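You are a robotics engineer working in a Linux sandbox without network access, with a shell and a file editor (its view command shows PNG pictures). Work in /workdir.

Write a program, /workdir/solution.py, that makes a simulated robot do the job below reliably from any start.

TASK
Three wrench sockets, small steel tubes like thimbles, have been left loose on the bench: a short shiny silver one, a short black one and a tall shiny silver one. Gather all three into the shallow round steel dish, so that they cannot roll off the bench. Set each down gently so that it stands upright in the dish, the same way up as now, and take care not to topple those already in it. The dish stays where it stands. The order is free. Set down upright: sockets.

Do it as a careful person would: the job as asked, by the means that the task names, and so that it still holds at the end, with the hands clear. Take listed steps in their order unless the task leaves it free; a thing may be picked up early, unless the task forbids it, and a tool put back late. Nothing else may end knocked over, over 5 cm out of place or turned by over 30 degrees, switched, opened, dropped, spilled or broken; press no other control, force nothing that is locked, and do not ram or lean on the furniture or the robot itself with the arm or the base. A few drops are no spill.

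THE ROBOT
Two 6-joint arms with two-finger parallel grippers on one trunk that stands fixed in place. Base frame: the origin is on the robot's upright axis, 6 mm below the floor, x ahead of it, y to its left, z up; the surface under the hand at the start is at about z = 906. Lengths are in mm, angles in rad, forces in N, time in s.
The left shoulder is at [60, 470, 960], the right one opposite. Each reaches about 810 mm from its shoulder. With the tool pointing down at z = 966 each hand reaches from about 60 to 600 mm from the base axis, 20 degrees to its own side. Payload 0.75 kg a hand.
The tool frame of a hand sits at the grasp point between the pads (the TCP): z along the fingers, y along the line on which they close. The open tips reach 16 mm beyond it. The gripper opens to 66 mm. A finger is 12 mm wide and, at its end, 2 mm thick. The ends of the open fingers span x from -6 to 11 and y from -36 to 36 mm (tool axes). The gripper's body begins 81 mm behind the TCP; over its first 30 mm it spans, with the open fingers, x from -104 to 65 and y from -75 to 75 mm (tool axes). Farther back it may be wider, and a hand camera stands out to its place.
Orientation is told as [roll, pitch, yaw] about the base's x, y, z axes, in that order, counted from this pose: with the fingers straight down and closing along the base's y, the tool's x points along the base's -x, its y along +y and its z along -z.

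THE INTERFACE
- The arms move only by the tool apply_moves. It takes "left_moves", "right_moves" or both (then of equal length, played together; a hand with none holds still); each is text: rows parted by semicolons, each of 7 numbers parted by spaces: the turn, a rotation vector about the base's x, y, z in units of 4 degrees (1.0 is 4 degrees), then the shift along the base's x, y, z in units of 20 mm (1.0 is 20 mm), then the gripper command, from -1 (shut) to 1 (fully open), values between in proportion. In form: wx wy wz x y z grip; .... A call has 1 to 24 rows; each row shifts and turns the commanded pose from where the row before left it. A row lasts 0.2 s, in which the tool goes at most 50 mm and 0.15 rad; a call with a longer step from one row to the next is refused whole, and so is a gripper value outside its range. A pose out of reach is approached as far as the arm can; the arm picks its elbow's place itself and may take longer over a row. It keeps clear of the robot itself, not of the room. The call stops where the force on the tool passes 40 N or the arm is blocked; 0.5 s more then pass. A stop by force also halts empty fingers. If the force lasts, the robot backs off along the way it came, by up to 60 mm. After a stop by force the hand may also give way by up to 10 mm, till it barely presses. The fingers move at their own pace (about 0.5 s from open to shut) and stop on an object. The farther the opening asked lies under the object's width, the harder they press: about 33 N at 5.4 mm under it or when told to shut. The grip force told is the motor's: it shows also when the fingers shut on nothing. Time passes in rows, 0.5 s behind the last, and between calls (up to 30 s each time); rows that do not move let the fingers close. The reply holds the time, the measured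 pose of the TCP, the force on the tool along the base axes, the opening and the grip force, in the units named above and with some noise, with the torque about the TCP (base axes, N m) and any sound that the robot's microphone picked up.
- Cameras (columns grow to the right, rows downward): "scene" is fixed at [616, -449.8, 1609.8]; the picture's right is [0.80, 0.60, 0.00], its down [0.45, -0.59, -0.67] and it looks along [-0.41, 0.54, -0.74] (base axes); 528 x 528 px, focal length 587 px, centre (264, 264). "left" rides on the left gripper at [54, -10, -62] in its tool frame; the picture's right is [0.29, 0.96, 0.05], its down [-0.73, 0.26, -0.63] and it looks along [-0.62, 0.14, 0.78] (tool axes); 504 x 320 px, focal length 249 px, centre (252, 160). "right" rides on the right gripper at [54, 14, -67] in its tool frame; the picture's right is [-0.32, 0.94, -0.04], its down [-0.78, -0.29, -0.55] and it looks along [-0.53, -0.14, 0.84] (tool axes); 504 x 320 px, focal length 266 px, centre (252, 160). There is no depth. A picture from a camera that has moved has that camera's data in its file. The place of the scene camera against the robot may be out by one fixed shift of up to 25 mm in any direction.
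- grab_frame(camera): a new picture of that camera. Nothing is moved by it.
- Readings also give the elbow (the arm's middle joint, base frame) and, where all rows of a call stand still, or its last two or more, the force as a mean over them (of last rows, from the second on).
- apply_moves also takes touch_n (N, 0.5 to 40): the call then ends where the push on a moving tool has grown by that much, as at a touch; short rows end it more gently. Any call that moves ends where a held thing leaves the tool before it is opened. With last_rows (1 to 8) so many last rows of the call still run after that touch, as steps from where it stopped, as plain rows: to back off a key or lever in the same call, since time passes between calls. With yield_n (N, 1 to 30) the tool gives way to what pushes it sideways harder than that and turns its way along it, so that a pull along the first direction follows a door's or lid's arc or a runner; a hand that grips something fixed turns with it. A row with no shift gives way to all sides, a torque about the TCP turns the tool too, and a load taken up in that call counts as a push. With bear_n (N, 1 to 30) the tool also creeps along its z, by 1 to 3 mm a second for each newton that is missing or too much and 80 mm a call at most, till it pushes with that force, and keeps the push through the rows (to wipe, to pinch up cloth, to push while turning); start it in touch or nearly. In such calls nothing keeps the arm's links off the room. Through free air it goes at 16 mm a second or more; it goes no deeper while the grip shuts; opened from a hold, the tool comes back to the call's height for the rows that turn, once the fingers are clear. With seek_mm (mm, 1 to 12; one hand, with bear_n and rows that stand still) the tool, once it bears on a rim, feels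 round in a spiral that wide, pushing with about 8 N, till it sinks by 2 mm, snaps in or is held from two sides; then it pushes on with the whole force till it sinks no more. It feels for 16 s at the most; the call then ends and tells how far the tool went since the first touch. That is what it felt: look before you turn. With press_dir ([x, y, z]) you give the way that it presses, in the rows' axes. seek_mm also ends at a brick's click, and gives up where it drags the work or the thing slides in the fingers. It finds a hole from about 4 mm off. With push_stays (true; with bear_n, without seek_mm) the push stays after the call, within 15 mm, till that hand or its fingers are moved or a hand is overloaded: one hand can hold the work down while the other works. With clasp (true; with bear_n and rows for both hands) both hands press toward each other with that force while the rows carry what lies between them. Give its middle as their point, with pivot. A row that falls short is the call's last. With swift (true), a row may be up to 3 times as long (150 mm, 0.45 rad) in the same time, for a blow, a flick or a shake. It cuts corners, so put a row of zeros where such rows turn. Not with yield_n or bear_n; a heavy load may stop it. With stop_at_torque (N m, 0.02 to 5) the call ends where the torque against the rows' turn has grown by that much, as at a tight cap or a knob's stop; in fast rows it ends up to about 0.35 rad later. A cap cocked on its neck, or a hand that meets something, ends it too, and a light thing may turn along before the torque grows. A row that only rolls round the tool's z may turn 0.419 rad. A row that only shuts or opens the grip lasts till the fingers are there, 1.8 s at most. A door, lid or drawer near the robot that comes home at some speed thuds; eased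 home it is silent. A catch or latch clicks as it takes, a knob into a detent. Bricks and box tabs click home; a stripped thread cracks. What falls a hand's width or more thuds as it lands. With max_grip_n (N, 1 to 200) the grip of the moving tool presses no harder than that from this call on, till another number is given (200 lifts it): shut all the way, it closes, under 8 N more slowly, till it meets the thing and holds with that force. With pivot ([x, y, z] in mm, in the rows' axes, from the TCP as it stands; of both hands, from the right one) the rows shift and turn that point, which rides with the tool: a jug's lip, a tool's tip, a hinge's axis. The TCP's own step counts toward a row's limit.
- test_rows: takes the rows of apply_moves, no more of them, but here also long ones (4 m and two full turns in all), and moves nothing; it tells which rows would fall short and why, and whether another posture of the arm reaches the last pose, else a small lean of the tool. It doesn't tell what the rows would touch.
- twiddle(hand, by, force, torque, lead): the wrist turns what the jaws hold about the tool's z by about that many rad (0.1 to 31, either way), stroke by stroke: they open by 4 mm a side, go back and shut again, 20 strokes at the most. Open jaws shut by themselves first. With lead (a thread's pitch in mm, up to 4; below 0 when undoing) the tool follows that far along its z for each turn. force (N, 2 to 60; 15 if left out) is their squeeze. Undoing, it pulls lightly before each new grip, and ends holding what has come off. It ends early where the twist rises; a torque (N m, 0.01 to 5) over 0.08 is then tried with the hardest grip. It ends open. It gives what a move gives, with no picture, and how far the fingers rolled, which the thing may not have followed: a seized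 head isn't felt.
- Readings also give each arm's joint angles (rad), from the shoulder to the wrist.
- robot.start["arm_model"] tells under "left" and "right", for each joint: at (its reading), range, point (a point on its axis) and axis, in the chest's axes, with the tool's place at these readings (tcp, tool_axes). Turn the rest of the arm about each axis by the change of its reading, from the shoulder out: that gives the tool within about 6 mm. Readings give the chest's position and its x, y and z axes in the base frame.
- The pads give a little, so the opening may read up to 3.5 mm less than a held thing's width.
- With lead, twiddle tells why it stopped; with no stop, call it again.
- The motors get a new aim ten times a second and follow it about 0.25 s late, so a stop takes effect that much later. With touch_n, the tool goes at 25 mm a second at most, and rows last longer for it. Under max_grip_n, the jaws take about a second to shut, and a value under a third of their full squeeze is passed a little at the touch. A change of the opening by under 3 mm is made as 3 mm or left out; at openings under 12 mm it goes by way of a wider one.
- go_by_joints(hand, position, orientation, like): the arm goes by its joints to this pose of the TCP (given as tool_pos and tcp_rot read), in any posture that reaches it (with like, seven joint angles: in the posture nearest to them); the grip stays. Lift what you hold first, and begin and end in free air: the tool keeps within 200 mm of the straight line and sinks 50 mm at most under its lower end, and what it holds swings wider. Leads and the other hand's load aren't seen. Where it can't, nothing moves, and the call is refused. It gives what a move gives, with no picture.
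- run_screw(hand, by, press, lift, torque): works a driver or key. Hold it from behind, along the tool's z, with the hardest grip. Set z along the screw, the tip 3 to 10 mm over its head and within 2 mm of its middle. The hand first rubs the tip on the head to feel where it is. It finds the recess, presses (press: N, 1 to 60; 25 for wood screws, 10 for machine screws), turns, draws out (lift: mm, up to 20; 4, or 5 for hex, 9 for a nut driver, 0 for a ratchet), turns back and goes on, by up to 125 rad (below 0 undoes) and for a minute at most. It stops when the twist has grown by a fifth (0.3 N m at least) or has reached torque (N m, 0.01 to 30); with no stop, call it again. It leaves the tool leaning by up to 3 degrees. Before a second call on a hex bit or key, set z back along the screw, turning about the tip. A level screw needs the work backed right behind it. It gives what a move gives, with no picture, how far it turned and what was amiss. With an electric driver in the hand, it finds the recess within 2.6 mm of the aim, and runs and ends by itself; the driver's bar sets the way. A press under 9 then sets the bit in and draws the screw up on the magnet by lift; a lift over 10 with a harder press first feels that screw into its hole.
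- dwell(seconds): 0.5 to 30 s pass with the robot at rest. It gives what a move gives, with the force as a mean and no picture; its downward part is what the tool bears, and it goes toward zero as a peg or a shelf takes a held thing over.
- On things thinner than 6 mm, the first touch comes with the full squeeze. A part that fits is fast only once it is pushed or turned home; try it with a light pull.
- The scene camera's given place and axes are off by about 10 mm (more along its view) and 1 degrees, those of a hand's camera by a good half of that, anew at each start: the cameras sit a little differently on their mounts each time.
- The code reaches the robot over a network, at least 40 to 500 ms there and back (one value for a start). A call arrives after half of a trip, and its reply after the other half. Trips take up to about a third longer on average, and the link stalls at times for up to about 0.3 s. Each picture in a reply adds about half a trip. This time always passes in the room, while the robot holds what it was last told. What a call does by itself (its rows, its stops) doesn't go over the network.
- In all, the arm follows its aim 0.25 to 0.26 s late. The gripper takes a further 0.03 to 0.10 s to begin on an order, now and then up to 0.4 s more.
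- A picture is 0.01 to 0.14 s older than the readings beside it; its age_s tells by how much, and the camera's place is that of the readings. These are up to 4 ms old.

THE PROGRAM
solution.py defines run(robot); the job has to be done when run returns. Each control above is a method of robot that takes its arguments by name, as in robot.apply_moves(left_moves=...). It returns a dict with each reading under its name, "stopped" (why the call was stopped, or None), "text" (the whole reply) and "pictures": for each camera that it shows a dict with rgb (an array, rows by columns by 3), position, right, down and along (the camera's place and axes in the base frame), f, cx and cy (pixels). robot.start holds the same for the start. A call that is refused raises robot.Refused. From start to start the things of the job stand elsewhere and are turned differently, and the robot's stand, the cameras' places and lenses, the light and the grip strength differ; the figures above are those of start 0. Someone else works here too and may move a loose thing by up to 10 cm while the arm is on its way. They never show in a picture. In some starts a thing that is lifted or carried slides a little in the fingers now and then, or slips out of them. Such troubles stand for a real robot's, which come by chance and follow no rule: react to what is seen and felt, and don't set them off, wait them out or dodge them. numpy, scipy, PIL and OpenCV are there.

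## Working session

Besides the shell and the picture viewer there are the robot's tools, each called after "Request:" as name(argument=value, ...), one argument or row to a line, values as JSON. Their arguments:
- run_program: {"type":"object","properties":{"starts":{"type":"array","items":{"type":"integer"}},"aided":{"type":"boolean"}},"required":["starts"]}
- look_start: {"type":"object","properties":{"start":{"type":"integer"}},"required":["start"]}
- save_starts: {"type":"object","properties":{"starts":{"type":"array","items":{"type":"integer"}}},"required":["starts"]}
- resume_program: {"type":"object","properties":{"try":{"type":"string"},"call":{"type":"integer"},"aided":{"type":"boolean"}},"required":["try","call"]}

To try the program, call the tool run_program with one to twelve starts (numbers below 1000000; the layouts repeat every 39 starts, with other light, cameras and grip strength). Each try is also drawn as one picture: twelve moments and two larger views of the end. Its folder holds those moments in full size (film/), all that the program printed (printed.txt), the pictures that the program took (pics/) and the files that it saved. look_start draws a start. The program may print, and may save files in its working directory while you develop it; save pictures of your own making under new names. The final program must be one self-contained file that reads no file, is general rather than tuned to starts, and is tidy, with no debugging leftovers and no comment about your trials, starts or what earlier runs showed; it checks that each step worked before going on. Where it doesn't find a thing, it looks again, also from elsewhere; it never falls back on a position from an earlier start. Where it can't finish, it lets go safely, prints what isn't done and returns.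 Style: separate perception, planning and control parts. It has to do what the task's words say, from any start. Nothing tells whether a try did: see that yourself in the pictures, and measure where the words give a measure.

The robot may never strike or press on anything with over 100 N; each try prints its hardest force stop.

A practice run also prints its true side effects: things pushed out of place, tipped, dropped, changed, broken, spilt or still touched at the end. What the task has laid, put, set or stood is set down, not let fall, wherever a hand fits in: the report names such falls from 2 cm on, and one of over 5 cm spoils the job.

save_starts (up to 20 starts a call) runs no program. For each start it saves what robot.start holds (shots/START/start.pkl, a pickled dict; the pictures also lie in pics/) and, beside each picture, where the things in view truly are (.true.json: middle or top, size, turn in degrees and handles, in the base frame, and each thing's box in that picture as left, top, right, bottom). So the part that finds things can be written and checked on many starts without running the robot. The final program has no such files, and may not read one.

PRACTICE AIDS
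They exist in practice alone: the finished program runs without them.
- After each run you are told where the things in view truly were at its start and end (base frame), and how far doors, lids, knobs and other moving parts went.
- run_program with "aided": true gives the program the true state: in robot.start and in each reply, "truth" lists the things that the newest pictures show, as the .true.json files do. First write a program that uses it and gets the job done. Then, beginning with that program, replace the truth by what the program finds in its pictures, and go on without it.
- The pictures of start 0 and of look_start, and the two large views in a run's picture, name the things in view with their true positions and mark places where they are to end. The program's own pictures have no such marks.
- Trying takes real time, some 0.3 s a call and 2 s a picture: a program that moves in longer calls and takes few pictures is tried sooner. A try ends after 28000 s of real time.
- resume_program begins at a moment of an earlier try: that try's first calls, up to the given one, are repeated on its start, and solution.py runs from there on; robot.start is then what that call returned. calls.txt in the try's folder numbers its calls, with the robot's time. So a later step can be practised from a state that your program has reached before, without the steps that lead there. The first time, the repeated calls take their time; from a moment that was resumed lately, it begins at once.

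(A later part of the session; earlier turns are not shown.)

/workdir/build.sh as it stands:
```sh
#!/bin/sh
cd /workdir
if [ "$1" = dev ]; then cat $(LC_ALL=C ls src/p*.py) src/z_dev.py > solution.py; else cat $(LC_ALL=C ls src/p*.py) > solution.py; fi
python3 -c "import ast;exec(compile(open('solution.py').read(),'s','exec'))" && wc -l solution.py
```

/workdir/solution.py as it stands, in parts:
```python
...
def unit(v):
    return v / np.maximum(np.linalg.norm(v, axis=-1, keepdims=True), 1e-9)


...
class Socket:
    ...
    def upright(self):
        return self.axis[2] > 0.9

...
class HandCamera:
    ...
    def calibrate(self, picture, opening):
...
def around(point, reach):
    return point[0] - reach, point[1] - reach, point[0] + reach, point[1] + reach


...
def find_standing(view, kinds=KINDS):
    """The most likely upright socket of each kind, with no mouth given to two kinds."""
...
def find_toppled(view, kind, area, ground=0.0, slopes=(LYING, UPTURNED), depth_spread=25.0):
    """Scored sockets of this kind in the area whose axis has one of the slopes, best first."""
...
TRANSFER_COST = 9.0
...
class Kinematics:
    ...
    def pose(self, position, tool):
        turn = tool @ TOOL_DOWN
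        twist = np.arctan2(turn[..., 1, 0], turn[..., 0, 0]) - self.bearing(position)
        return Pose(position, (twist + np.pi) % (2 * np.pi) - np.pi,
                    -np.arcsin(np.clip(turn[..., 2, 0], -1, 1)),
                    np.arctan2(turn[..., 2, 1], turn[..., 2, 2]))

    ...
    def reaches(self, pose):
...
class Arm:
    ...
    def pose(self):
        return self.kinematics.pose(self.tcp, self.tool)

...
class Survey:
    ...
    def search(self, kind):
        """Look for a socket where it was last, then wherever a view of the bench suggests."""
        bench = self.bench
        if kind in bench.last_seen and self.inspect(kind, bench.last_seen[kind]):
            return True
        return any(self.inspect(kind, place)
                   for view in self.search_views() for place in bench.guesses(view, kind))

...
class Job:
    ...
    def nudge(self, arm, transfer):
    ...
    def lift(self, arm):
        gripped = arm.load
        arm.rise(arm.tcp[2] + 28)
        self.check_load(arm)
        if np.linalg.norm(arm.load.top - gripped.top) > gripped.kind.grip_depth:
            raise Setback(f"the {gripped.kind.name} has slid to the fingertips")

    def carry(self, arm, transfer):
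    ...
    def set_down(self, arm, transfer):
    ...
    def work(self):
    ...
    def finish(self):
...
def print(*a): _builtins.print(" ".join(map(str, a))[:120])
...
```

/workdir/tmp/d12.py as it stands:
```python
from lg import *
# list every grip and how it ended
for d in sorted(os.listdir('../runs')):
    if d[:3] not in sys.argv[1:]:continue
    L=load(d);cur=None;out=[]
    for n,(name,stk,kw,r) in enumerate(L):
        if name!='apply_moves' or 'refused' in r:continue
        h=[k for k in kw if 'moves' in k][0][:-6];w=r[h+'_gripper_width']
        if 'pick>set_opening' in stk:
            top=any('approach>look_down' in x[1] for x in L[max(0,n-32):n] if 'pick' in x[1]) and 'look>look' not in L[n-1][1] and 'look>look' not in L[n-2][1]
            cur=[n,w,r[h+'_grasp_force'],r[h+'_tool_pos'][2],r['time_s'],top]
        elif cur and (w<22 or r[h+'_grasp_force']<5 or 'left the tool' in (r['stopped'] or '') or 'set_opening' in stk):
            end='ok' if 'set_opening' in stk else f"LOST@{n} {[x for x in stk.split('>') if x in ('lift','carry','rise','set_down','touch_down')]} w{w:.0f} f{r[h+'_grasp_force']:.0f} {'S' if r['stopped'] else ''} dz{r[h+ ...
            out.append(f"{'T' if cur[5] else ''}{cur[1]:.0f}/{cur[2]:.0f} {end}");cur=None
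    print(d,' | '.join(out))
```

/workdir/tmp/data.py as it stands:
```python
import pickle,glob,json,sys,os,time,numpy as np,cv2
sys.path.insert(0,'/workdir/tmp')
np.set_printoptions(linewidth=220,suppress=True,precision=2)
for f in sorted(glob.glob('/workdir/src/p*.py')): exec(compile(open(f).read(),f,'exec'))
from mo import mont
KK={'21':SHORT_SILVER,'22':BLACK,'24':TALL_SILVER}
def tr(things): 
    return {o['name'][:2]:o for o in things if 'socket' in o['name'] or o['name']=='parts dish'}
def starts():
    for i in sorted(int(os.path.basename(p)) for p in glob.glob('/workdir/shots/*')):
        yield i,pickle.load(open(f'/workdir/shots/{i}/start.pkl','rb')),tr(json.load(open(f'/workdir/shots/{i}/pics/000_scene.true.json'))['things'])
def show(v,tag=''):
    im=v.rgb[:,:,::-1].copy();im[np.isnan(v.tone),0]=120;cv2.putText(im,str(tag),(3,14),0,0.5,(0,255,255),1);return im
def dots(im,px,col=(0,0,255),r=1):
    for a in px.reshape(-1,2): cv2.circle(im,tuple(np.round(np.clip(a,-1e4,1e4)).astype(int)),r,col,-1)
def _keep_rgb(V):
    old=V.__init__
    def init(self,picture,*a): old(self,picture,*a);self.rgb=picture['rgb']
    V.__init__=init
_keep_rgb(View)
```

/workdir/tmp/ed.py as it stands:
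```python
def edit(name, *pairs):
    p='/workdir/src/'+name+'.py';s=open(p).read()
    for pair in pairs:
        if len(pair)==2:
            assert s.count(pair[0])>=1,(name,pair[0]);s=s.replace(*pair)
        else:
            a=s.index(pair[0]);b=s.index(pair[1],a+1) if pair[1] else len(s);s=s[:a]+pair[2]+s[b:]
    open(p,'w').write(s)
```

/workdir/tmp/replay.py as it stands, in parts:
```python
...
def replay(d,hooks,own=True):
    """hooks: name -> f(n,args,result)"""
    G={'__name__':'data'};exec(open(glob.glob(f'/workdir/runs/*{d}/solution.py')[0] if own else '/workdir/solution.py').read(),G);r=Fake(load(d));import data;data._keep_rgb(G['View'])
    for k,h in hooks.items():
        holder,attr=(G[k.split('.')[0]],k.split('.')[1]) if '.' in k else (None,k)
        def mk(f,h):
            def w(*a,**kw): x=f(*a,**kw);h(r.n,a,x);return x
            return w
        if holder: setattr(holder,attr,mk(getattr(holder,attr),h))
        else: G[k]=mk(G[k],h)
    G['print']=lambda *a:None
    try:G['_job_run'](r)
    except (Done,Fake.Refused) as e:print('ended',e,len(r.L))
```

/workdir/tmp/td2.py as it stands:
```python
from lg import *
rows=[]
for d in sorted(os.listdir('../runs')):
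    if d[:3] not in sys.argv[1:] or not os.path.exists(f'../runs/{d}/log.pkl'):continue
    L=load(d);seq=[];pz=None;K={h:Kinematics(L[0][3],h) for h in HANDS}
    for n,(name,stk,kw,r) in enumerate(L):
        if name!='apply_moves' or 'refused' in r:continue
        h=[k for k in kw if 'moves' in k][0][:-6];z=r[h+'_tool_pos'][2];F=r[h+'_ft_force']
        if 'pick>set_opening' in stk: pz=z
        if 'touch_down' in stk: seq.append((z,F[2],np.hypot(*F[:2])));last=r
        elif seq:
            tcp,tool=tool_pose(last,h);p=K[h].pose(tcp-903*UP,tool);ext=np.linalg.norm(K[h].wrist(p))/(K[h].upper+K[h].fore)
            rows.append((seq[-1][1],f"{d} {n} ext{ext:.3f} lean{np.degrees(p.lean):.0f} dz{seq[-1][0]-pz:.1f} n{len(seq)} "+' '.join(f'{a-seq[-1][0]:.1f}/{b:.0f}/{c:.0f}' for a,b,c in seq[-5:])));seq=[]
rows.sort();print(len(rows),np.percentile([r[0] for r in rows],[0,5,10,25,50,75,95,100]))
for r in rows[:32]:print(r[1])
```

Request:
run_program(
  starts=[78,79,80,81,82,83,84,85,86,87,88,89],
  aided=true,
)

```text
start 78: the program ran to its end; ended at 200 s after 176 calls; force stops 0; side effects: none; picture: runs/015_start78/film.png
truly, at the start (base frame, mm): 21 mm socket middle [414.0, 198.0, 923.0], turned 100.0 degrees; parts dish middle [501.0, -57.0, 923.0], turned 171.0 degrees; 22 mm impact socket middle [416.0, -191.0, 924.0], turned -158.0 degrees; 24 mm deep socket middle [311.0, 95.0, 938.0], turned 83.0 degrees
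truly, at the end (base frame, mm): 21 mm socket middle [496.0, -85.0, 928.0], turned 65.0 degrees; parts dish middle [501.0, -56.0, 923.0], turned 171.0 degrees; 22 mm impact socket middle [539.0, -51.0, 928.0], turned -160.0 degrees; 24 mm deep socket middle [476.0, -34.0, 943.0], turned 62.0 degrees
truly, parts that move: bulb test button slides from 0 (shut) to 4 (open) mm: -0 at the start, -0 to -0 on the way, -0 at the end

start 79: the program ran to its end; ended at 182 s after 149 calls; force stops 0; side effects: none; picture: runs/015_start79/film.png
truly, at the start (base frame, mm): 21 mm socket middle [411.0, 108.0, 919.0], turned -162.0 degrees; parts dish middle [536.0, 71.0, 917.0], turned -7.0 degrees; 22 mm impact socket middle [408.0, -21.0, 919.0], turned 176.0 degrees; 24 mm deep socket middle [365.0, 35.0, 933.0], turned -98.0 degrees
truly, at the end (base frame, mm): 21 mm socket middle [543.0, 41.0, 923.0], turned -154.0 degrees; parts dish middle [536.0, 71.0, 917.0], turned -7.0 degrees; 22 mm impact socket middle [505.0, 82.0, 923.0], turned -172.0 degrees; 24 mm deep socket middle [562.0, 92.0, 937.0], turned -81.0 degrees; rubber mallet middle [495.0, -606.0, 930.0], turned -60.0 degrees
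truly, parts that move: vent button slides from 0 (shut) to 4 (open) mm: -0 at the start, -0 to -0 on the way, -0 at the end

start 80: the program ran to its end; ended at 162 s after 138 calls; force stops 0; side effects: none; picture: runs/015_start80/film.png
truly, at the start (base frame, mm): 21 mm socket middle [428.0, 317.0, 914.0], turned 125.0 degrees; parts dish middle [442.0, 177.0, 913.0], turned -96.0 degrees; 22 mm impact socket middle [418.0, -81.0, 914.0], turned -153.0 degrees; 24 mm deep socket middle [316.0, 99.0, 929.0], turned 12.0 degrees; rubber mallet middle [578.0, -539.0, 924.0], turned -126.0 degrees; tail lamp bulb middle [745.0, 376.0, 921.0], turned -65.0 degrees; tail lamp bulb middle [768.0, 289.0, 921.0], turned -147.0 degrees; radiator cap middle [682.0, 141.0, 904.0], turned -132.0 degrees; tail lamp bulb middle [779.0, 456.0, 921.0], turned -106.0 degrees
truly, at the end (base frame, mm): 21 mm socket middle [413.0, 187.0, 918.0], turned 105.0 degrees; parts dish middle [442.0, 177.0, 913.0], turned -96.0 degrees; 22 mm impact socket middle [449.0, 144.0, 918.0], turned -154.0 degrees; 24 mm deep socket middle [468.0, 196.0, 933.0], turned 44.0 degrees; rubber mallet middle [578.0, -539.0, 924.0], turned -126.0 degrees

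start 81: the program ran to its end; ended at 192 s after 170 calls; force stops 0; side effects: none; picture: runs/015_start81/film.png
truly, at the start (base frame, mm): 21 mm socket middle [490.0, 291.0, 918.0], turned -63.0 degrees; parts dish middle [578.0, 109.0, 917.0], turned -164.0 degrees; 22 mm impact socket middle [420.0, -33.0, 918.0], turned 106.0 degrees; 24 mm deep socket middle [384.0, 158.0, 933.0], turned -148.0 degrees
truly, at the end (base frame, mm): 21 mm socket middle [555.0, 130.0, 922.0], turned -67.0 degrees; parts dish middle [578.0, 109.0, 917.0], turned -164.0 degrees; 22 mm impact socket middle [612.0, 108.0, 922.0], turned 117.0 degrees; 24 mm deep socket middle [563.0, 80.0, 937.0], turned -117.0 degrees
truly, parts that move: vent button slides from 0 (shut) to 4 (open) mm: -0 at the start, -0 to -0 on the way, -0 at the end; cap tester pump turns from 0 (shut) to 32 (open) degrees: -0 at the start, -0 to -0 on the way, -0 at the end
Looking again: the tall silver socket has left the fingers.

start 82: the program ran to its end; ended at 171 s after 133 calls; force stops 0; side effects: none; picture: runs/015_start82/film.png
truly, at the start (base frame, mm): 21 mm socket middle [402.0, 188.0, 919.0], turned 15.0 degrees; parts dish middle [525.0, 92.0, 917.0], turned 96.0 degrees; 22 mm impact socket middle [390.0, -117.0, 919.0], turned -179.0 degrees; 24 mm deep socket middle [308.0, 84.0, 934.0], turned -85.0 degrees; radiator cap middle [666.0, 13.0, 909.0], turned -76.0 degrees
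truly, at the end (base frame, mm): 21 mm socket middle [499.0, 99.0, 923.0], turned 14.0 degrees; parts dish middle [525.0, 92.0, 917.0], turned 96.0 degrees; 22 mm impact socket middle [534.0, 60.0, 923.0], turned -179.0 degrees; 24 mm deep socket middle [548.0, 113.0, 938.0], turned -76.0 degrees; tool battery middle [634.0, -288.0, 934.0], turned -119.0 degrees; rubber mallet middle [520.0, -673.0, 930.0], turned -91.0 degrees
truly, parts that move: bulb test button slides from 0 (shut) to 4 (open) mm: -0 at the start, -0 to -0 on the way, -0 at the end; spark button slides from 0 (shut) to 4 (open) mm: -0 at the start, -0 to -0 on the way, -0 at the end; vent button slides from 0 (shut) to 4 (open) mm: -0 at the start, -0 to -0 on the way, -0 at the end

start 83: the program ran to its end; ended at 653 s after 482 calls; force stops 0; side effects: none; picture: runs/015_start83/film.png
truly, at the start (base frame, mm): 21 mm socket middle [417.0, 280.0, 910.0], turned 4.0 degrees; parts dish middle [488.0, 61.0, 909.0], turned 12.0 degrees; 22 mm impact socket middle [527.0, -84.0, 910.0], turned 135.0 degrees; 24 mm deep socket middle [303.0, 103.0, 925.0], turned 108.0 degrees
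truly, at the end (base frame, mm): 21 mm socket middle [521.0, 53.0, 914.0], turned -27.0 degrees; parts dish middle [488.0, 61.0, 909.0], turned 12.0 degrees; 22 mm impact socket middle [467.0, 39.0, 914.0], turned -80.0 degrees; 24 mm deep socket middle [477.0, 91.0, 929.0], turned 123.0 degrees
truly, parts that move: bulb test button slides from 0 (shut) to 4 (open) mm: -0 at the start, -0 to -0 on the way, -0 at the end
Looking again: the short silver socket has left the fingers.
Looking again: the short silver socket has left the fingers.
Looking again: the black socket has slid to the fingertips.
Looking again: the black socket has left the fingers.
232 black r [518. -28.] (-165 38 0) (-165 38 0) nudge
268 black r [529. -23.] (-165 38 0) (-165 38 0) nudge
303 black r [542. -24.] (-165 33 0) (-165 33 0) nudge
333 black r [560. -23.] (-127 39 13) (-101 40 0) lay
384 black r [ 420. -152.] (76 40 0) (76 -42 0) UP

start 84: the program ran to its end; ended at 376 s after 309 calls; force stops 0; side effects: none; picture: runs/015_start84/film.png
truly, at the start (base frame, mm): 21 mm socket middle [477.0, 210.0, 914.0], turned 2.0 degrees; parts dish middle [520.0, 46.0, 913.0], turned -79.0 degrees; 22 mm impact socket middle [470.0, -101.0, 914.0], turned -80.0 degrees; 24 mm deep socket middle [368.0, 185.0, 929.0], turned -111.0 degrees
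truly, at the end (base frame, mm): 21 mm socket middle [508.0, 73.0, 918.0], turned 9.0 degrees; parts dish middle [520.0, 45.0, 913.0], turned -79.0 degrees; 22 mm impact socket middle [553.0, 35.0, 918.0], turned -79.0 degrees; 24 mm deep socket middle [499.0, 19.0, 933.0], turned -175.0 degrees
Looking again: the short silver socket is not where it was.
Looking again: the tall silver socket has left the fingers.
138 tall  l [394. 148.] (160 20 0) (106 20 0) lay
181 tall  l [402. 143.] (-73 40 0) (-96 -42 0) UP

start 85: the program ran to its end; ended at 465 s after 407 calls; force stops 0; side effects: none; picture: runs/015_start85/film.png
truly, at the start (base frame, mm): 21 mm socket middle [380.0, 226.0, 922.0], turned -30.0 degrees; parts dish middle [519.0, 160.0, 920.0], turned -154.0 degrees; 22 mm impact socket middle [512.0, -84.0, 922.0], turned 77.0 degrees; 24 mm deep socket middle [303.0, 77.0, 937.0], turned 9.0 degrees; radiator cap middle [687.0, 211.0, 912.0], turned -96.0 degrees
truly, at the end (base frame, mm): 21 mm socket middle [536.0, 131.0, 926.0], turned -32.0 degrees; parts dish middle [519.0, 160.0, 920.0], turned -155.0 degrees; 22 mm impact socket middle [493.0, 160.0, 926.0], turned 150.0 degrees; 24 mm deep socket middle [537.0, 184.0, 941.0], turned -65.0 degrees
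truly, parts that move: vent button slides from 0 (shut) to 4 (open) mm: -0 at the start, -0 to -0 on the way, -0 at the end; bulb test button slides from 0 (shut) to 4 (open) mm: -0 at the start, -0 to -0 on the way, -0 at the end; spark button slides from 0 (shut) to 4 (open) mm: -0 at the start, -0 to -0 on the way, -0 at the end
Looking again: the tall silver socket has left the fingers.
86 tall  l [314. 103.] (110 40 0) (112 -42 0) UP
Looking again: the tall silver socket has left the fingers.
165 tall  l [389. 276.] (-12 20 0) (-29 20 0) lay
217 tall  l [403. 260.] (146 40 0) (132 -42 0) UP
Looking again: the tall silver socket has left the fingers.
250 tall  l [395. 258.] (146 40 0) (132 -42 0) UP
Looking again: the black socket has left the fingers.

start 86: the program ran to its end; ended at 184 s after 153 calls; force stops 0; side effects: none; picture: runs/015_start86/film.png
truly, at the start (base frame, mm): 21 mm socket middle [483.0, 193.0, 914.0], turned 66.0 degrees; parts dish middle [549.0, 79.0, 914.0], turned 177.0 degrees; 22 mm impact socket middle [436.0, -86.0, 914.0], turned 31.0 degrees; 24 mm deep socket middle [353.0, 31.0, 929.0], turned -11.0 degrees; radiator cap middle [676.0, 197.0, 904.0], turned -42.0 degrees
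truly, at the end (base frame, mm): 21 mm socket middle [518.0, 89.0, 919.0], turned 60.0 degrees; parts dish middle [549.0, 79.0, 914.0], turned 177.0 degrees; 22 mm impact socket middle [558.0, 45.0, 919.0], turned 56.0 degrees; 24 mm deep socket middle [575.0, 102.0, 933.0], turned -1.0 degrees; rubber mallet middle [633.0, -470.0, 926.0], turned -133.0 degrees
truly, parts that move: vent button slides from 0 (shut) to 4 (open) mm: -0 at the start, -0 to -0 on the way, -0 at the end

start 87: the program ran to its end; ended at 181 s after 153 calls; force stops 0; side effects: none; picture: runs/015_start87/film.png
truly, at the start (base frame, mm): 21 mm socket middle [509.0, 165.0, 914.0], turned -122.0 degrees; parts dish middle [501.0, 46.0, 913.0], turned -62.0 degrees; 22 mm impact socket middle [403.0, -215.0, 914.0], turned 8.0 degrees; 24 mm deep socket middle [348.0, 62.0, 929.0], turned -176.0 degrees
truly, at the end (base frame, mm): 21 mm socket middle [487.0, 73.0, 918.0], turned -121.0 degrees; parts dish middle [501.0, 46.0, 913.0], turned -62.0 degrees; 22 mm impact socket middle [481.0, 22.0, 918.0], turned 10.0 degrees; 24 mm deep socket middle [536.0, 46.0, 933.0], turned -155.0 degrees; rubber mallet middle [480.0, -600.0, 925.0], turned -120.0 degrees; tool battery middle [646.0, -264.0, 929.0], turned -72.0 degrees
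truly, parts that move: vent button slides from 0 (shut) to 4 (open) mm: -0 at the start, -0 to -0 on the way, -0 at the end; bulb test button slides from 0 (shut) to 4 (open) mm: -0 at the start, -0 to -0 on the way, -0 at the end
Looking again: the tall silver socket is not where it was.

start 88: the program ran to its end; ended at 268 s after 191 calls; force stops 0; side effects: none; picture: runs/015_start88/film.png
truly, at the start (base frame, mm): 21 mm socket middle [463.0, 241.0, 916.0], turned -58.0 degrees; parts dish middle [555.0, 102.0, 915.0], turned 166.0 degrees; 22 mm impact socket middle [579.0, -43.0, 916.0], turned 44.0 degrees; 24 mm deep socket middle [419.0, 82.0, 931.0], turned -77.0 degrees; tool battery middle [692.0, -73.0, 931.0], turned -57.0 degrees
truly, at the end (base frame, mm): 21 mm socket middle [576.0, 71.0, 920.0], turned -56.0 degrees; parts dish middle [555.0, 102.0, 915.0], turned 166.0 degrees; 22 mm impact socket middle [525.0, 109.0, 920.0], turned 59.0 degrees; 24 mm deep socket middle [573.0, 130.0, 935.0], turned -54.0 degrees
truly, parts that move: bulb test button slides from 0 (shut) to 4 (open) mm: -0 at the start, -0 to -0 on the way, -0 at the end; vent button slides from 0 (shut) to 4 (open) mm: -0 at the start, -0 to -0 on the way, -0 at the end; spark button slides from 0 (shut) to 4 (open) mm: -0 at the start, -0 to -0 on the way, -0 at the end; cap tester pump turns from 0 (shut) to 32 (open) degrees: -0 at the start, -0 to -0 on the way, -0 at the end

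start 89: the program ran to its end; ended at 221 s after 196 calls; force stops 0; side effects: none; picture: runs/015_start89/film.png
truly, at the start (base frame, mm): 21 mm socket middle [591.0, 160.0, 924.0], turned 97.0 degrees; parts dish middle [506.0, 54.0, 923.0], turned -109.0 degrees; 22 mm impact socket middle [474.0, -127.0, 924.0], turned 126.0 degrees; 24 mm deep socket middle [369.0, 82.0, 939.0], turned 170.0 degrees; tool battery middle [669.0, -189.0, 939.0], turned -119.0 degrees
truly, at the end (base frame, mm): 21 mm socket middle [518.0, 21.0, 928.0], turned 95.0 degrees; parts dish middle [506.0, 54.0, 923.0], turned -109.0 degrees; 22 mm impact socket middle [480.0, 70.0, 928.0], turned 140.0 degrees; 24 mm deep socket middle [531.0, 76.0, 943.0], turned -175.0 degrees
truly, parts that move: bulb test button slides from 0 (shut) to 4 (open) mm: -0 at the start, -0 to -0 on the way, -0 at the end
Looking again: the tall silver socket is not where it was.
```

```bash
cd /workdir/tmp && sed -i 's/^for r in rows\[:32\]:print(r\[1\])/import re\nrows.sort(key=lambda r:-float(re.search("dz([-0-9.]+)",r[1])[1]))\nfor r in rows[:12]:print(r[1])/' td2.py && python3 td2.py 015; python3 d12.py 015 | grep LOST | cut -c1-600; python3 lg.py 015_start83 0 999 | grep "22:" | cut -c1-150 | tail -22
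```

```text
48 [ 9.7  10.04 10.17 10.9  11.75 13.6  17.19 24.9 ]
015_start84 216 ext0.856 lean-45 dz45.5 n9 2.5/4/5 0.7/4/4 0.5/10/11 0.4/13/15 0.0/13/18
015_start85 285 ext0.861 lean-42 dz32.3 n12 2.3/4/3 0.3/6/5 0.2/11/10 0.1/15/10 0.0/17/7
015_start85 122 ext0.808 lean-42 dz31.3 n13 3.2/4/3 0.5/5/4 0.5/6/2 0.4/12/5 0.0/17/10
015_start83 136 ext0.883 lean30 dz8.9 n10 2.4/6/5 0.6/10/10 0.6/9/8 0.1/12/15 0.0/13/12
015_start84 259 ext0.887 lean34 dz6.7 n8 3.0/5/5 0.2/4/6 0.2/6/4 0.3/8/8 0.0/11/12
015_start84 98 ext0.884 lean41 dz6.3 n6 3.0/5/6 0.0/5/6 -0.2/8/13 -0.2/10/14 0.0/10/13
015_start83 425 ext0.858 lean-43 dz5.8 n16 1.4/4/3 0.3/7/3 0.1/9/7 0.0/9/6 0.0/11/3
015_start83 94 ext0.895 lean36 dz5.6 n8 2.2/6/7 0.9/8/7 0.9/9/6 0.3/8/9 0.0/10/11
015_start88 47 ext0.915 lean36 dz5.4 n9 4.2/7/7 0.5/5/8 0.1/9/17 0.0/10/15 0.0/11/13
015_start80 86 ext0.725 lean30 dz4.9 n8 4.3/4/3 1.5/5/1 0.3/7/4 0.1/7/2 0.0/10/1
015_start81 48 ext0.912 lean40 dz4.8 n7 3.8/5/7 1.6/6/6 0.6/6/6 0.2/10/14 0.0/11/19
015_start80 44 ext0.724 lean36 dz4.7 n8 3.6/5/2 0.6/6/2 0.6/7/0 0.2/9/2 0.0/11/2
015_start81 32/32 ok | 30/33 ok | 34/33 LOST@117 ['carry', 'rise'] w0 f23 S dz60 dt3.2 | 33/33 ok
015_start83 32/20 LOST@27 ['lift', 'rise'] w33 f0  dz30 dt1.3 | 31/20 LOST@51 ['lift', 'rise'] w32 f0  dz30 dt1.4 | 31/20 ok | 31/20 LOST@116 ['lift', 'rise'] w31 f1  dz20 dt1.4 | 35/20 ok | 31/20 LOST@214 ['carry', 'rise'] w34 f0  dz57 dt3.7 | T33/20 ok | T33/20 ok | 31/20 ok
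015_start84 32/31 ok | 32/31 ok | 35/31 LOST@124 ['lift', 'rise'] w0 f24 S dz34 dt2.1 | T34/31 ok | T33/31 ok | 34/31 ok | 30/31 ok
015_start85 31/22 ok | 35/22 LOST@73 ['set_down'] w0 f18 S dz40 dt7.0 | T33/22 ok | 33/22 LOST@148 ['carry'] w0 f16 S dz47 dt5.5 | T34/22 ok | T34/22 LOST@237 ['lift', 'rise'] w26 f0  dz31 dt1.1 | T34/22 ok | 35/22 ok | 31/22 LOST@354 ['set_down'] w32 f1  dz26 dt5.2 | 31/22 ok
0  None 21:[417. 280.   7.] t0 pa:[488.  61.   6.] t0 22:[527. -84.   7.] t0 24:[303. 103.  22.] t0
213 lift>check_load>look right 22:[532. -79.  38.] t0
456 set_down>check_load>look right 22:[466.  31.  56.] t0
```

View /workdir/runs/015_start83/film.png

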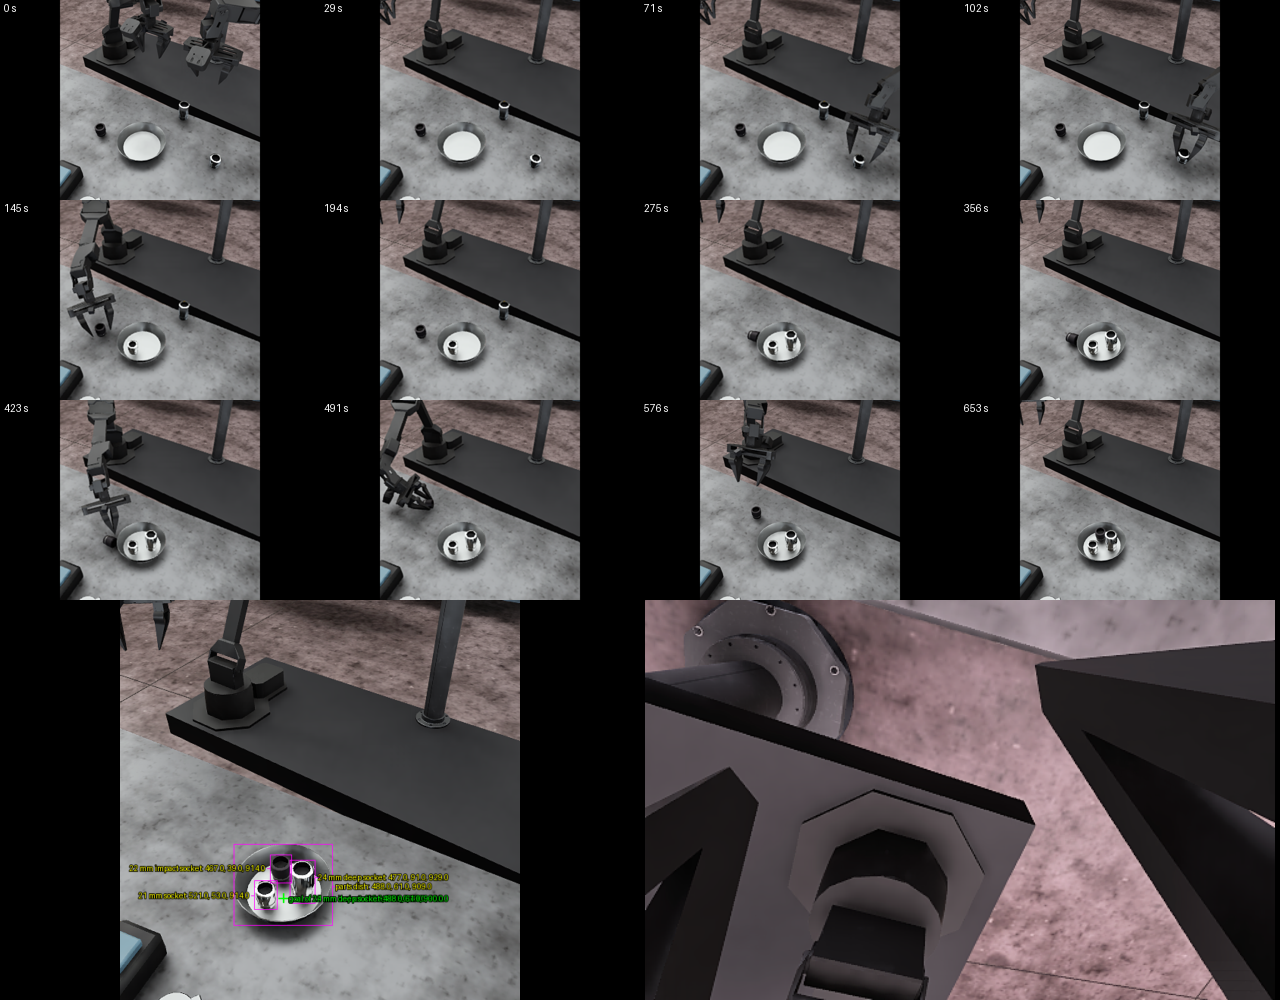

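```bash
cd /workdir && ./build.sh && cat > tmp/lint.py <<'EOF'
import ast,re,collections
src=open('/workdir/solution.py').read();t=ast.parse(src)
words=collections.Counter(re.findall(r'[A-Za-z_]\w*',re.sub(r'""".*?"""|#.*?\n','',src,flags=re.S)))
print('once:',[w for w,c in words.items() if c==1 and re.search(rf'(def|class|import) {w}\b|\b{w} =|\b{w},.* =',src)])
for f in ast.walk(t):
    if isinstance(f,ast.FunctionDef):
        st={n.id for n in ast.walk(f) if isinstance(n,ast.Name) and isinstance(n.ctx,ast.Store)}|{a.arg for a in f.args.args}
        ld={n.id for n in ast.walk(f) if isinstance(n,ast.Name) and isinstance(n.ctx,ast.Load)}
        if st-ld-{'_'}: print('unused',f.name,st-ld-{'_'})
for i,l in enumerate(src.split('\n'),1):
    if len(l)>100 or l!=l.rstrip(): print(i,len(l),l)
print([ (f.name,f.end_lineno-f.lineno) for f in ast.walk(t) if isinstance(f,(ast.FunctionDef,ast.ClassDef)) and not ast.get_docstring(f) and f.end_lineno-f.lineno>7])
EOF
python3 tmp/lint.py; cd tmp; python3 - <<'EOF'
from lg import *
S=set()
for i,st,T in starts(): S|={(k,*o['size']) for k,o in T.items()}
print(sorted(S))
EOF
```

```text
1781 solution.py
once: ['numpy', '__getitem__']
750 101         found = [*find_standing(view, [kind]).values(), *find_toppled(view, kind, around(near, 260))]
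[('Socket', 52), ('find_dish', 15), ('calibrate', 19), ('__init__', 10), ('reaches', 14), ('__init__', 13), ('__init__', 10), ('__init__', 11), ('carry', 9), ('set_down', 22), ('work', 16)]
[('21', 33.0, 33.0, 34.0), ('22', 34.0, 34.0, 35.0), ('24', 37.0, 37.0, 64.0), ('pa', 142.0, 138.0, 30.0), ('pa', 144.0, 141.0, 30.0), ('pa', 145.0, 141.0, 30.0), ('pa', 146.0, 142.0, 30.0), ('pa', 147.0, 144.0, 31.0), ('pa', 150.0, 146.0, 31.0), ('pa', 150.0, 147.0, 31.0), ('pa', 153.0, 149.0, 32.0), ('pa', 153.0, 150.0, 32.0), ('pa', 154.0, 150.0, 32.0), ('pa', 155.0, 151.0, 32.0), ('pa', 156.0, 152.0, 33.0), ('pa', 157.0, 153.0, 33.0), ('pa', 158.0, 154.0, 33.0), ('pa', 161.0, 157.0, 34.0)]
```

```bash
cd /workdir/tmp && python3 - <<'EOF'
from ed import edit
edit('p0_head',
('"""Gather','import contextlib','''"""Gather three wrench sockets into the steel dish and leave them standing upright.

The parts, in their order:
  geometry     the shapes of the fingers, the sockets and the dish
  perception   finds these shapes in pictures and keeps what is known of the bench
  planning     chooses the next socket, the hand, the grip and the place
  control      moves the arms by sight and touch, and checks each step

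Lengths are in mm, angles in rad and forces in N. Positions have the base frame's axes, with
z counted from the bench's top, whose height is measured with the cameras.
"""

'''),
('UP = np.array([0.0, 0.0, 1.0])','def unit(v)','''# ---------------------------------------------------------------------------- geometry

UP = np.array([0.0, 0.0, 1.0])
TOOL_DOWN = np.diag([-1.0, 1.0, -1.0])
HANDS = ("left", "right")
FULL_OPENING = 66.0

# Points between the fingers, in the tool frame.
PAD_MIDDLE = np.array([2.6, 0.0, 1.4])
PAD_END = np.array([3.0, 0.0, 6.0])
FINGERTIP = np.array([3.5, 0.0, 16.0])

# The bench's height in the base frame till it has been measured, and the area to search.
ROUGH_BENCH_HEIGHT = 903.0
WORK_AREA = (220.0, -480.0, 720.0, 480.0)


'''))
edit('p0b_things',
('''class Socket:
''','''class Socket:
    """Top is the middle of the mouth, which the axis points to; score rates the sighting."""
'''))
edit('p1_view',
('''    def calibrate(self, picture, opening):
''','''    def calibrate(self, picture, opening):
        """Fit the open fingers' outline to the picture; the best fit so far is kept."""
'''))
edit('p2_find',
('''def find_dish(view, area=WORK_AREA):
''','''def find_dish(view, area=WORK_AREA):
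    """The best pair of round edges in the area that can be floor and rim, else None."""
'''))
edit('p3_bench',
('''        found = [*find_standing(view, [kind]).values(), *find_toppled(view, kind, around(near, 260))]
''','''        found = [*find_standing(view, [kind]).values(),
                 *find_toppled(view, kind, around(near, 260))]
'''))
edit('p4_plan',
('''    def reaches(self, pose):
''','''    def reaches(self, pose):
        """Whether the arm's length and the ranges of the wrist's joints allow the pose."""
'''),
('''SLOT_SHARE = 0.54
SLOT_COUNT = 24
STEEPEST_LEAN = np.radians(42)
TRANSFER_COST''','''STEEPEST_LEAN = np.radians(42)

# The places on offer in the dish lie on a circle with this share of the floor's radius.
SLOT_SHARE = 0.54
SLOT_COUNT = 24

TRANSFER_COST'''))
edit('p5_arm',
('SAFE_HEIGHT = 115.0','class Setback','''SAFE_HEIGHT = 115.0               # of the TCP, to pass over all things on the bench
LOOKING_TWIST = np.radians(150)   # turns a leaning hand's camera straight down
SHOULDER_LAG = (-0.004, 0.038)    # how far the shoulder trails its aim, going down and going up
CONTACT_FORCE = 11.0              # more than the joints' friction shows on the way down
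MOST_ROUNDS = 40


'''))
edit('p6_job',
('''    def nudge(self, arm, transfer):
''','''    def nudge(self, arm, transfer):
        """Push a lying socket along; it is then looked for afresh."""
'''),
('''    def lift(self, arm):
''','''    def lift(self, arm):
        """Lift the socket a little and see that it has come along."""
'''),
('''    def carry(self, arm, transfer):
''','''    def carry(self, arm, transfer):
        """Bring the socket over its place, no higher than the things on the way demand."""
'''),
('''    def set_down(self, arm, transfer):
''','''    def set_down(self, arm, transfer):
        """Lower the socket by sight, then by touch; let go, and see how it has come to rest."""
'''),
('''    def work(self):
''','''    def work(self):
        """Go on till nothing is left to do or nothing more can be done."""
'''),
('''    def finish(self):
''','''    def finish(self):
        """Take the hands away and tell what isn't done."""
'''))
EOF
cd /workdir && ./build.sh && python3 tmp/lint.py && sed -n 1,45p solution.py && ./build.sh dev
```

```text
1808 solution.py
once: ['numpy', '__getitem__']
[('__init__', 10), ('__init__', 13), ('__init__', 10), ('__init__', 11)]
"""Gather three wrench sockets into the steel dish and leave them standing upright.

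The parts, in their order:
  geometry     the shapes of the fingers, the sockets and the dish
  perception   finds these shapes in pictures and keeps what is known of the bench
  planning     chooses the next socket, the hand, the grip and the place
  control      moves the arms by sight and touch, and checks each step

Lengths are in mm, angles in rad and forces in N. Positions have the base frame's axes, with
z counted from the bench's top, whose height is measured with the cameras.
"""

import contextlib
import copy
import functools
import itertools
from dataclasses import dataclass, field, replace

import cv2
import numpy as np
from scipy.spatial import KDTree
from scipy.spatial.transform import Rotation

# ---------------------------------------------------------------------------- geometry

UP = np.array([0.0, 0.0, 1.0])
TOOL_DOWN = np.diag([-1.0, 1.0, -1.0])
HANDS = ("left", "right")
FULL_OPENING = 66.0

# Points between the fingers, in the tool frame.
PAD_MIDDLE = np.array([2.6, 0.0, 1.4])
PAD_END = np.array([3.0, 0.0, 6.0])
FINGERTIP = np.array([3.5, 0.0, 16.0])

# The bench's height in the base frame till it has been measured, and the area to search.
ROUGH_BENCH_HEIGHT = 903.0
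WORK_AREA = (220.0, -480.0, 720.0, 480.0)


def unit(v):
    return v / np.maximum(np.linalg.norm(v, axis=-1, keepdims=True), 1e-9)


def spokes(count):
1853 solution.py
```

Request:
run_program(
  starts=[90,91,92,93,94,95,96,97,129,131,133,135],
  aided=true,
)

```text
start 90: the program ran to its end; ended at 229 s after 149 calls; force stops 0; side effects: none; picture: runs/016_start90/film.png
truly, at the start (base frame, mm): 21 mm socket middle [474.0, 175.0, 926.0], turned -7.0 degrees; parts dish middle [390.0, -6.0, 924.0], turned 59.0 degrees; 22 mm impact socket middle [538.0, -140.0, 926.0], turned 146.0 degrees; 24 mm deep socket middle [416.0, 139.0, 940.0], turned -94.0 degrees; tool battery middle [648.0, -142.0, 940.0], turned -88.0 degrees
truly, at the end (base frame, mm): 21 mm socket middle [362.0, 8.0, 930.0], turned -28.0 degrees; parts dish middle [390.0, -7.0, 924.0], turned 59.0 degrees; 22 mm impact socket middle [420.0, 14.0, 930.0], turned 165.0 degrees; 24 mm deep socket middle [389.0, -37.0, 944.0], turned -106.0 degrees

start 91: the simulator could not run this start; take another

start 92: the program ran to its end; ended at 201 s after 187 calls; force stops 0; side effects: none; picture: runs/016_start92/film.png
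truly, at the start (base frame, mm): 21 mm socket middle [402.0, 169.0, 917.0], turned -24.0 degrees; parts dish middle [526.0, 152.0, 916.0], turned -75.0 degrees; 22 mm impact socket middle [452.0, -106.0, 917.0], turned 158.0 degrees; 24 mm deep socket middle [313.0, 52.0, 931.0], turned -86.0 degrees; tool battery middle [664.0, -48.0, 931.0], turned -70.0 degrees; radiator cap middle [658.0, 100.0, 906.0], turned -76.0 degrees
truly, at the end (base frame, mm): 21 mm socket middle [548.0, 122.0, 921.0], turned -28.0 degrees; parts dish middle [526.0, 152.0, 916.0], turned -75.0 degrees; 22 mm impact socket middle [495.0, 152.0, 921.0], turned -159.0 degrees; 24 mm deep socket middle [553.0, 175.0, 936.0], turned -57.0 degrees

start 93: the simulator could not run this start; take another

start 94: the program ran to its end; ended at 235 s after 200 calls; force stops 0; side effects: none; picture: runs/016_start94/film.png
truly, at the start (base frame, mm): 21 mm socket middle [405.0, 124.0, 917.0], turned -100.0 degrees; parts dish middle [493.0, -77.0, 916.0], turned 81.0 degrees; 22 mm impact socket middle [560.0, -208.0, 917.0], turned 103.0 degrees; 24 mm deep socket middle [349.0, -80.0, 931.0], turned 175.0 degrees; tool battery middle [676.0, -297.0, 931.0], turned -110.0 degrees
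truly, at the end (base frame, mm): 21 mm socket middle [515.0, -49.0, 921.0], turned -117.0 degrees; parts dish middle [493.0, -77.0, 916.0], turned 81.0 degrees; 22 mm impact socket middle [460.0, -75.0, 921.0], turned 109.0 degrees; 24 mm deep socket middle [509.0, -104.0, 936.0], turned 162.0 degrees; 68 mm wheel bearing middle [660.0, 579.0, 910.0], turned 8.0 degrees
truly, parts that move: vent button slides from 0 (shut) to 4 (open) mm: -0 at the start, -0 to -0 on the way, -0 at the end; spark button slides from 0 (shut) to 4 (open) mm: -0 at the start, -0 to -0 on the way, -0 at the end
Looking again: the black socket is not where it was.
Looking again: the black socket has slid to the fingertips.

start 95: the program ran to its end; ended at 224 s after 161 calls; force stops 0; side effects: none; picture: runs/016_start95/film.png
truly, at the start (base frame, mm): 21 mm socket middle [457.0, 112.0, 922.0], turned 61.0 degrees; parts dish middle [471.0, -49.0, 921.0], turned -165.0 degrees; 22 mm impact socket middle [580.0, -247.0, 922.0], turned 137.0 degrees; 24 mm deep socket middle [361.0, -19.0, 937.0], turned 26.0 degrees; tool battery middle [652.0, -125.0, 937.0], turned -53.0 degrees; tool battery middle [708.0, -249.0, 937.0], turned -121.0 degrees
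truly, at the end (base frame, mm): 21 mm socket middle [448.0, -27.0, 926.0], turned 39.0 degrees; parts dish middle [471.0, -49.0, 921.0], turned -165.0 degrees; 22 mm impact socket middle [502.0, -30.0, 927.0], turned 169.0 degrees; 24 mm deep socket middle [468.0, -79.0, 941.0], turned 8.0 degrees
truly, parts that move: vent button slides from 0 (shut) to 4 (open) mm: -0 at the start, -0 to -0 on the way, -0 at the end; bulb test button slides from 0 (shut) to 4 (open) mm: -0 at the start, -0 to -0 on the way, -0 at the end; spark button slides from 0 (shut) to 4 (open) mm: -0 at the start, -0 to -0 on the way, -0 at the end; blast button slides from 0 (shut) to 4 (open) mm: -0 at the start, -0 to -0 on the way, -0 at the end
Looking again: the tall silver socket is not where it was.

start 96: the program ran to its end; ended at 220 s after 171 calls; force stops 0; side effects: none; picture: runs/016_start96/film.png
truly, at the start (base frame, mm): 21 mm socket middle [411.0, 188.0, 910.0], turned 159.0 degrees; parts dish middle [511.0, 32.0, 910.0], turned 97.0 degrees; 22 mm impact socket middle [579.0, -159.0, 910.0], turned -142.0 degrees; 24 mm deep socket middle [337.0, -42.0, 925.0], turned 64.0 degrees
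truly, at the end (base frame, mm): 21 mm socket middle [538.0, 13.0, 914.0], turned 143.0 degrees; parts dish middle [511.0, 32.0, 910.0], turned 97.0 degrees; 22 mm impact socket middle [483.0, 16.0, 914.0], turned -114.0 degrees; 24 mm deep socket middle [519.0, 61.0, 929.0], turned 79.0 degrees
truly, parts that move: bulb test button slides from 0 (shut) to 4 (open) mm: -0 at the start, -0 to -0 on the way, -0 at the end
Looking again: the tall silver socket is not where it was.

start 97: the program ran to its end; ended at 299 s after 206 calls; force stops 0; side effects: none; picture: runs/016_start97/film.png
truly, at the start (base frame, mm): 21 mm socket middle [442.0, 250.0, 918.0], turned -80.0 degrees; parts dish middle [532.0, 51.0, 916.0], turned 73.0 degrees; 22 mm impact socket middle [448.0, -90.0, 918.0], turned -25.0 degrees; 24 mm deep socket middle [381.0, 214.0, 933.0], turned 131.0 degrees
truly, at the end (base frame, mm): 21 mm socket middle [504.0, 65.0, 922.0], turned -100.0 degrees; parts dish middle [532.0, 51.0, 916.0], turned 73.0 degrees; 22 mm impact socket middle [541.0, 19.0, 922.0], turned 5.0 degrees; 24 mm deep socket middle [557.0, 73.0, 937.0], turned 123.0 degrees
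truly, parts that move: bulb test button slides from 0 (shut) to 4 (open) mm: -0 at the start, -0 to -0 on the way, -0 at the end
Looking again: the black socket is not where it was.

start 129: the program ran to its end; ended at 174 s after 145 calls; force stops 0; side effects: none; picture: runs/016_start129/film.png
truly, at the start (base frame, mm): 21 mm socket middle [474.0, 175.0, 926.0], turned -7.0 degrees; parts dish middle [390.0, -6.0, 924.0], turned 59.0 degrees; 22 mm impact socket middle [538.0, -140.0, 926.0], turned 146.0 degrees; 24 mm deep socket middle [416.0, 139.0, 940.0], turned -94.0 degrees; tool battery middle [648.0, -142.0, 940.0], turned -88.0 degrees
truly, at the end (base frame, mm): 21 mm socket middle [394.0, -41.0, 930.0], turned -9.0 degrees; parts dish middle [390.0, -6.0, 924.0], turned 59.0 degrees; 22 mm impact socket middle [415.0, 19.0, 930.0], turned 176.0 degrees; 24 mm deep socket middle [358.0, 0.0, 944.0], turned -108.0 degrees

start 131: the program ran to its end; ended at 274 s after 207 calls; force stops 0; side effects: none; picture: runs/016_start131/film.png
truly, at the start (base frame, mm): 21 mm socket middle [402.0, 169.0, 917.0], turned -24.0 degrees; parts dish middle [526.0, 152.0, 916.0], turned -75.0 degrees; 22 mm impact socket middle [452.0, -106.0, 917.0], turned 158.0 degrees; 24 mm deep socket middle [313.0, 52.0, 931.0], turned -86.0 degrees; radiator cap middle [658.0, 100.0, 906.0], turned -76.0 degrees; tool battery middle [664.0, -48.0, 931.0], turned -70.0 degrees
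truly, at the end (base frame, mm): 21 mm socket middle [545.0, 126.0, 921.0], turned -28.0 degrees; parts dish middle [526.0, 152.0, 916.0], turned -75.0 degrees; 22 mm impact socket middle [494.0, 152.0, 921.0], turned -173.0 degrees; 24 mm deep socket middle [547.0, 177.0, 936.0], turned -60.0 degrees
truly, parts that move: bulb test button slides from 0 (shut) to 4 (open) mm: -0 at the start, -0 to -0 on the way, -0 at the end; spark button slides from 0 (shut) to 4 (open) mm: -0 at the start, -0 to -0 on the way, -0 at the end; blast button slides from 0 (shut) to 4 (open) mm: -0 at the start, -0 to -0 on the way, -0 at the end
Looking again: the black socket has left the fingers.

start 133: the program ran to its end; ended at 179 s after 146 calls; force stops 0; side effects: none; picture: runs/016_start133/film.png
truly, at the start (base frame, mm): 21 mm socket middle [405.0, 125.0, 917.0], turned -100.0 degrees; parts dish middle [493.0, -77.0, 916.0], turned 81.0 degrees; 22 mm impact socket middle [560.0, -208.0, 917.0], turned 103.0 degrees; 24 mm deep socket middle [349.0, -80.0, 931.0], turned 175.0 degrees; tool battery middle [676.0, -297.0, 931.0], turned -110.0 degrees; tool battery middle [696.0, -146.0, 931.0], turned -93.0 degrees
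truly, at the end (base frame, mm): 21 mm socket middle [512.0, -48.0, 921.0], turned -114.0 degrees; parts dish middle [493.0, -77.0, 916.0], turned 81.0 degrees; 22 mm impact socket middle [462.0, -77.0, 921.0], turned 102.0 degrees; 24 mm deep socket middle [510.0, -105.0, 936.0], turned 162.0 degrees; 68 mm wheel bearing middle [660.0, 580.0, 910.0], turned 8.0 degrees
truly, parts that move: vent button slides from 0 (shut) to 4 (open) mm: -0 at the start, -0 to -0 on the way, -0 at the end; bulb test button slides from 0 (shut) to 4 (open) mm: -0 at the start, -0 to -0 on the way, -0 at the end; spark button slides from 0 (shut) to 4 (open) mm: -0 at the start, -0 to -0 on the way, -0 at the end

start 135: the program ran to its end; ended at 258 s after 184 calls; force stops 0; side effects: none; picture: runs/016_start135/film.png
truly, at the start (base frame, mm): 21 mm socket middle [411.0, 188.0, 910.0], turned 159.0 degrees; parts dish middle [511.0, 32.0, 910.0], turned 97.0 degrees; 22 mm impact socket middle [579.0, -159.0, 910.0], turned -142.0 degrees; 24 mm deep socket middle [337.0, -42.0, 925.0], turned 64.0 degrees; tail lamp bulb middle [706.0, 176.0, 917.0], turned -79.0 degrees
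truly, at the end (base frame, mm): 21 mm socket middle [545.0, 26.0, 914.0], turned 140.0 degrees; parts dish middle [512.0, 30.0, 910.0], turned 97.0 degrees; 22 mm impact socket middle [493.0, 5.0, 914.0], turned -138.0 degrees; 24 mm deep socket middle [495.0, 58.0, 929.0], turned 89.0 degrees
Looking again: the short silver socket is not where it was.
Looking again: the tall silver socket has left the fingers.
```

```bash
cd /workdir && ls runs | grep 016; ls -la runs/016_start91 runs/016_start93 2>&1 | head -20; cd tmp; python3 td2.py 016 | head -5; python3 d12.py 016 | grep LOST | cut -c1-400; python3 lg.py 016_start135 0 999 | grep "pa:\|sound" | cut -c1-170;  python3 lg.py 016_start90 0 999 | grep "pa:\|sound" | cut -c1-170; python3 lg.py 015_start78 0 999 | grep "pa:\|sound" | cut -c1-170
```

```text
016_start129
016_start131
016_start133
016_start135
016_start90
016_start91
016_start92
016_start93
016_start94
016_start95
016_start96
016_start97
runs/016_start91:
total 136
drwxr-xr-x   4 agent agent  4096 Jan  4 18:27 .
drwxr-xr-x 109 agent agent  4096 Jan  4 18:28 ..
drwxr-xr-x   2 agent agent 20480 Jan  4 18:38 .link
drwxr-xr-x   2 agent agent 12288 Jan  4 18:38 pics
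-rw-r--r--   1 agent agent   449 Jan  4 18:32 printed.txt
-rw-r--r--   1 agent agent 86377 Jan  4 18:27 solution.py

runs/016_start93:
total 132
drwxr-xr-x   4 agent agent  4096 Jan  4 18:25 .
drwxr-xr-x 109 agent agent  4096 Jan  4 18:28 ..
drwxr-xr-x   2 agent agent 20480 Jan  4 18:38 .link
drwxr-xr-x   2 agent agent 12288 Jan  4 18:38 pics
-rw-r--r--   1 agent agent   238 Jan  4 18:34 printed.txt
-rw-r--r--   1 agent agent 86377 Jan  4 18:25 solution.py
34 [ 9.9  10.03 10.26 10.93 12.2  13.4  14.97 16.2 ]
016_start95 49 ext0.902 lean28 dz7.4 n8 2.7/4/3 0.5/7/5 0.4/7/7 0.5/9/5 0.0/11/12
016_start94 47 ext0.817 lean43 dz6.4 n9 0.2/6/3 0.4/8/2 0.4/8/2 0.0/9/4 0.0/10/2
016_start94 148 ext0.854 lean22 dz6.2 n12 2.4/6/3 0.2/5/3 0.0/8/4 0.0/13/10 0.0/14/11
016_start133 48 ext0.818 lean43 dz4.9 n10 1.4/6/5 1.3/8/7 0.6/8/7 0.1/8/6 0.0/11/6
016_start131 31/33 ok | 35/33 ok | 32/33 LOST@115 ['lift', 'rise'] w34 f1  dz24 dt1.6 | 31/33 ok | 32/33 ok
016_start135 31/32 ok | 31/32 ok | 34/32 LOST@133 ['lift', 'rise'] w0 f23 S dz41 dt3.4 | 33/32 ok
0  None 21:[411. 188.   7.] t0 pa:[511.  32.   7.] t0 22:[ 579. -159.    7.] t0 24:[337. -42.  22.] t0
0  None 21:[474. 175.  23.] t0 pa:[390.  -6.  21.] t0 22:[ 538. -140.   23.] t0 24:[416. 139.  37.] t0
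0  None 21:[414. 198.  20.] t0 pa:[501. -57.  20.] t0 22:[ 416. -191.   21.] t0 24:[311.  95.  35.] t0Traceback (most recent call last):
  File "/workdir/tmp/d12.py", line 5, in <module>
    L=load(d);cur=None;out=[]
  File "/workdir/tmp/lg.py", line 2, in load
    def load(d): return pickle.load(open(glob.glob(f'/workdir/runs/*{d}/log.pkl')[0],'rb'))
                                         ~~~~~~~~~~~~~~~~~~~~~~~~~~~~~~~~~~~~~~~~^^^
IndexError: list index out of range
```

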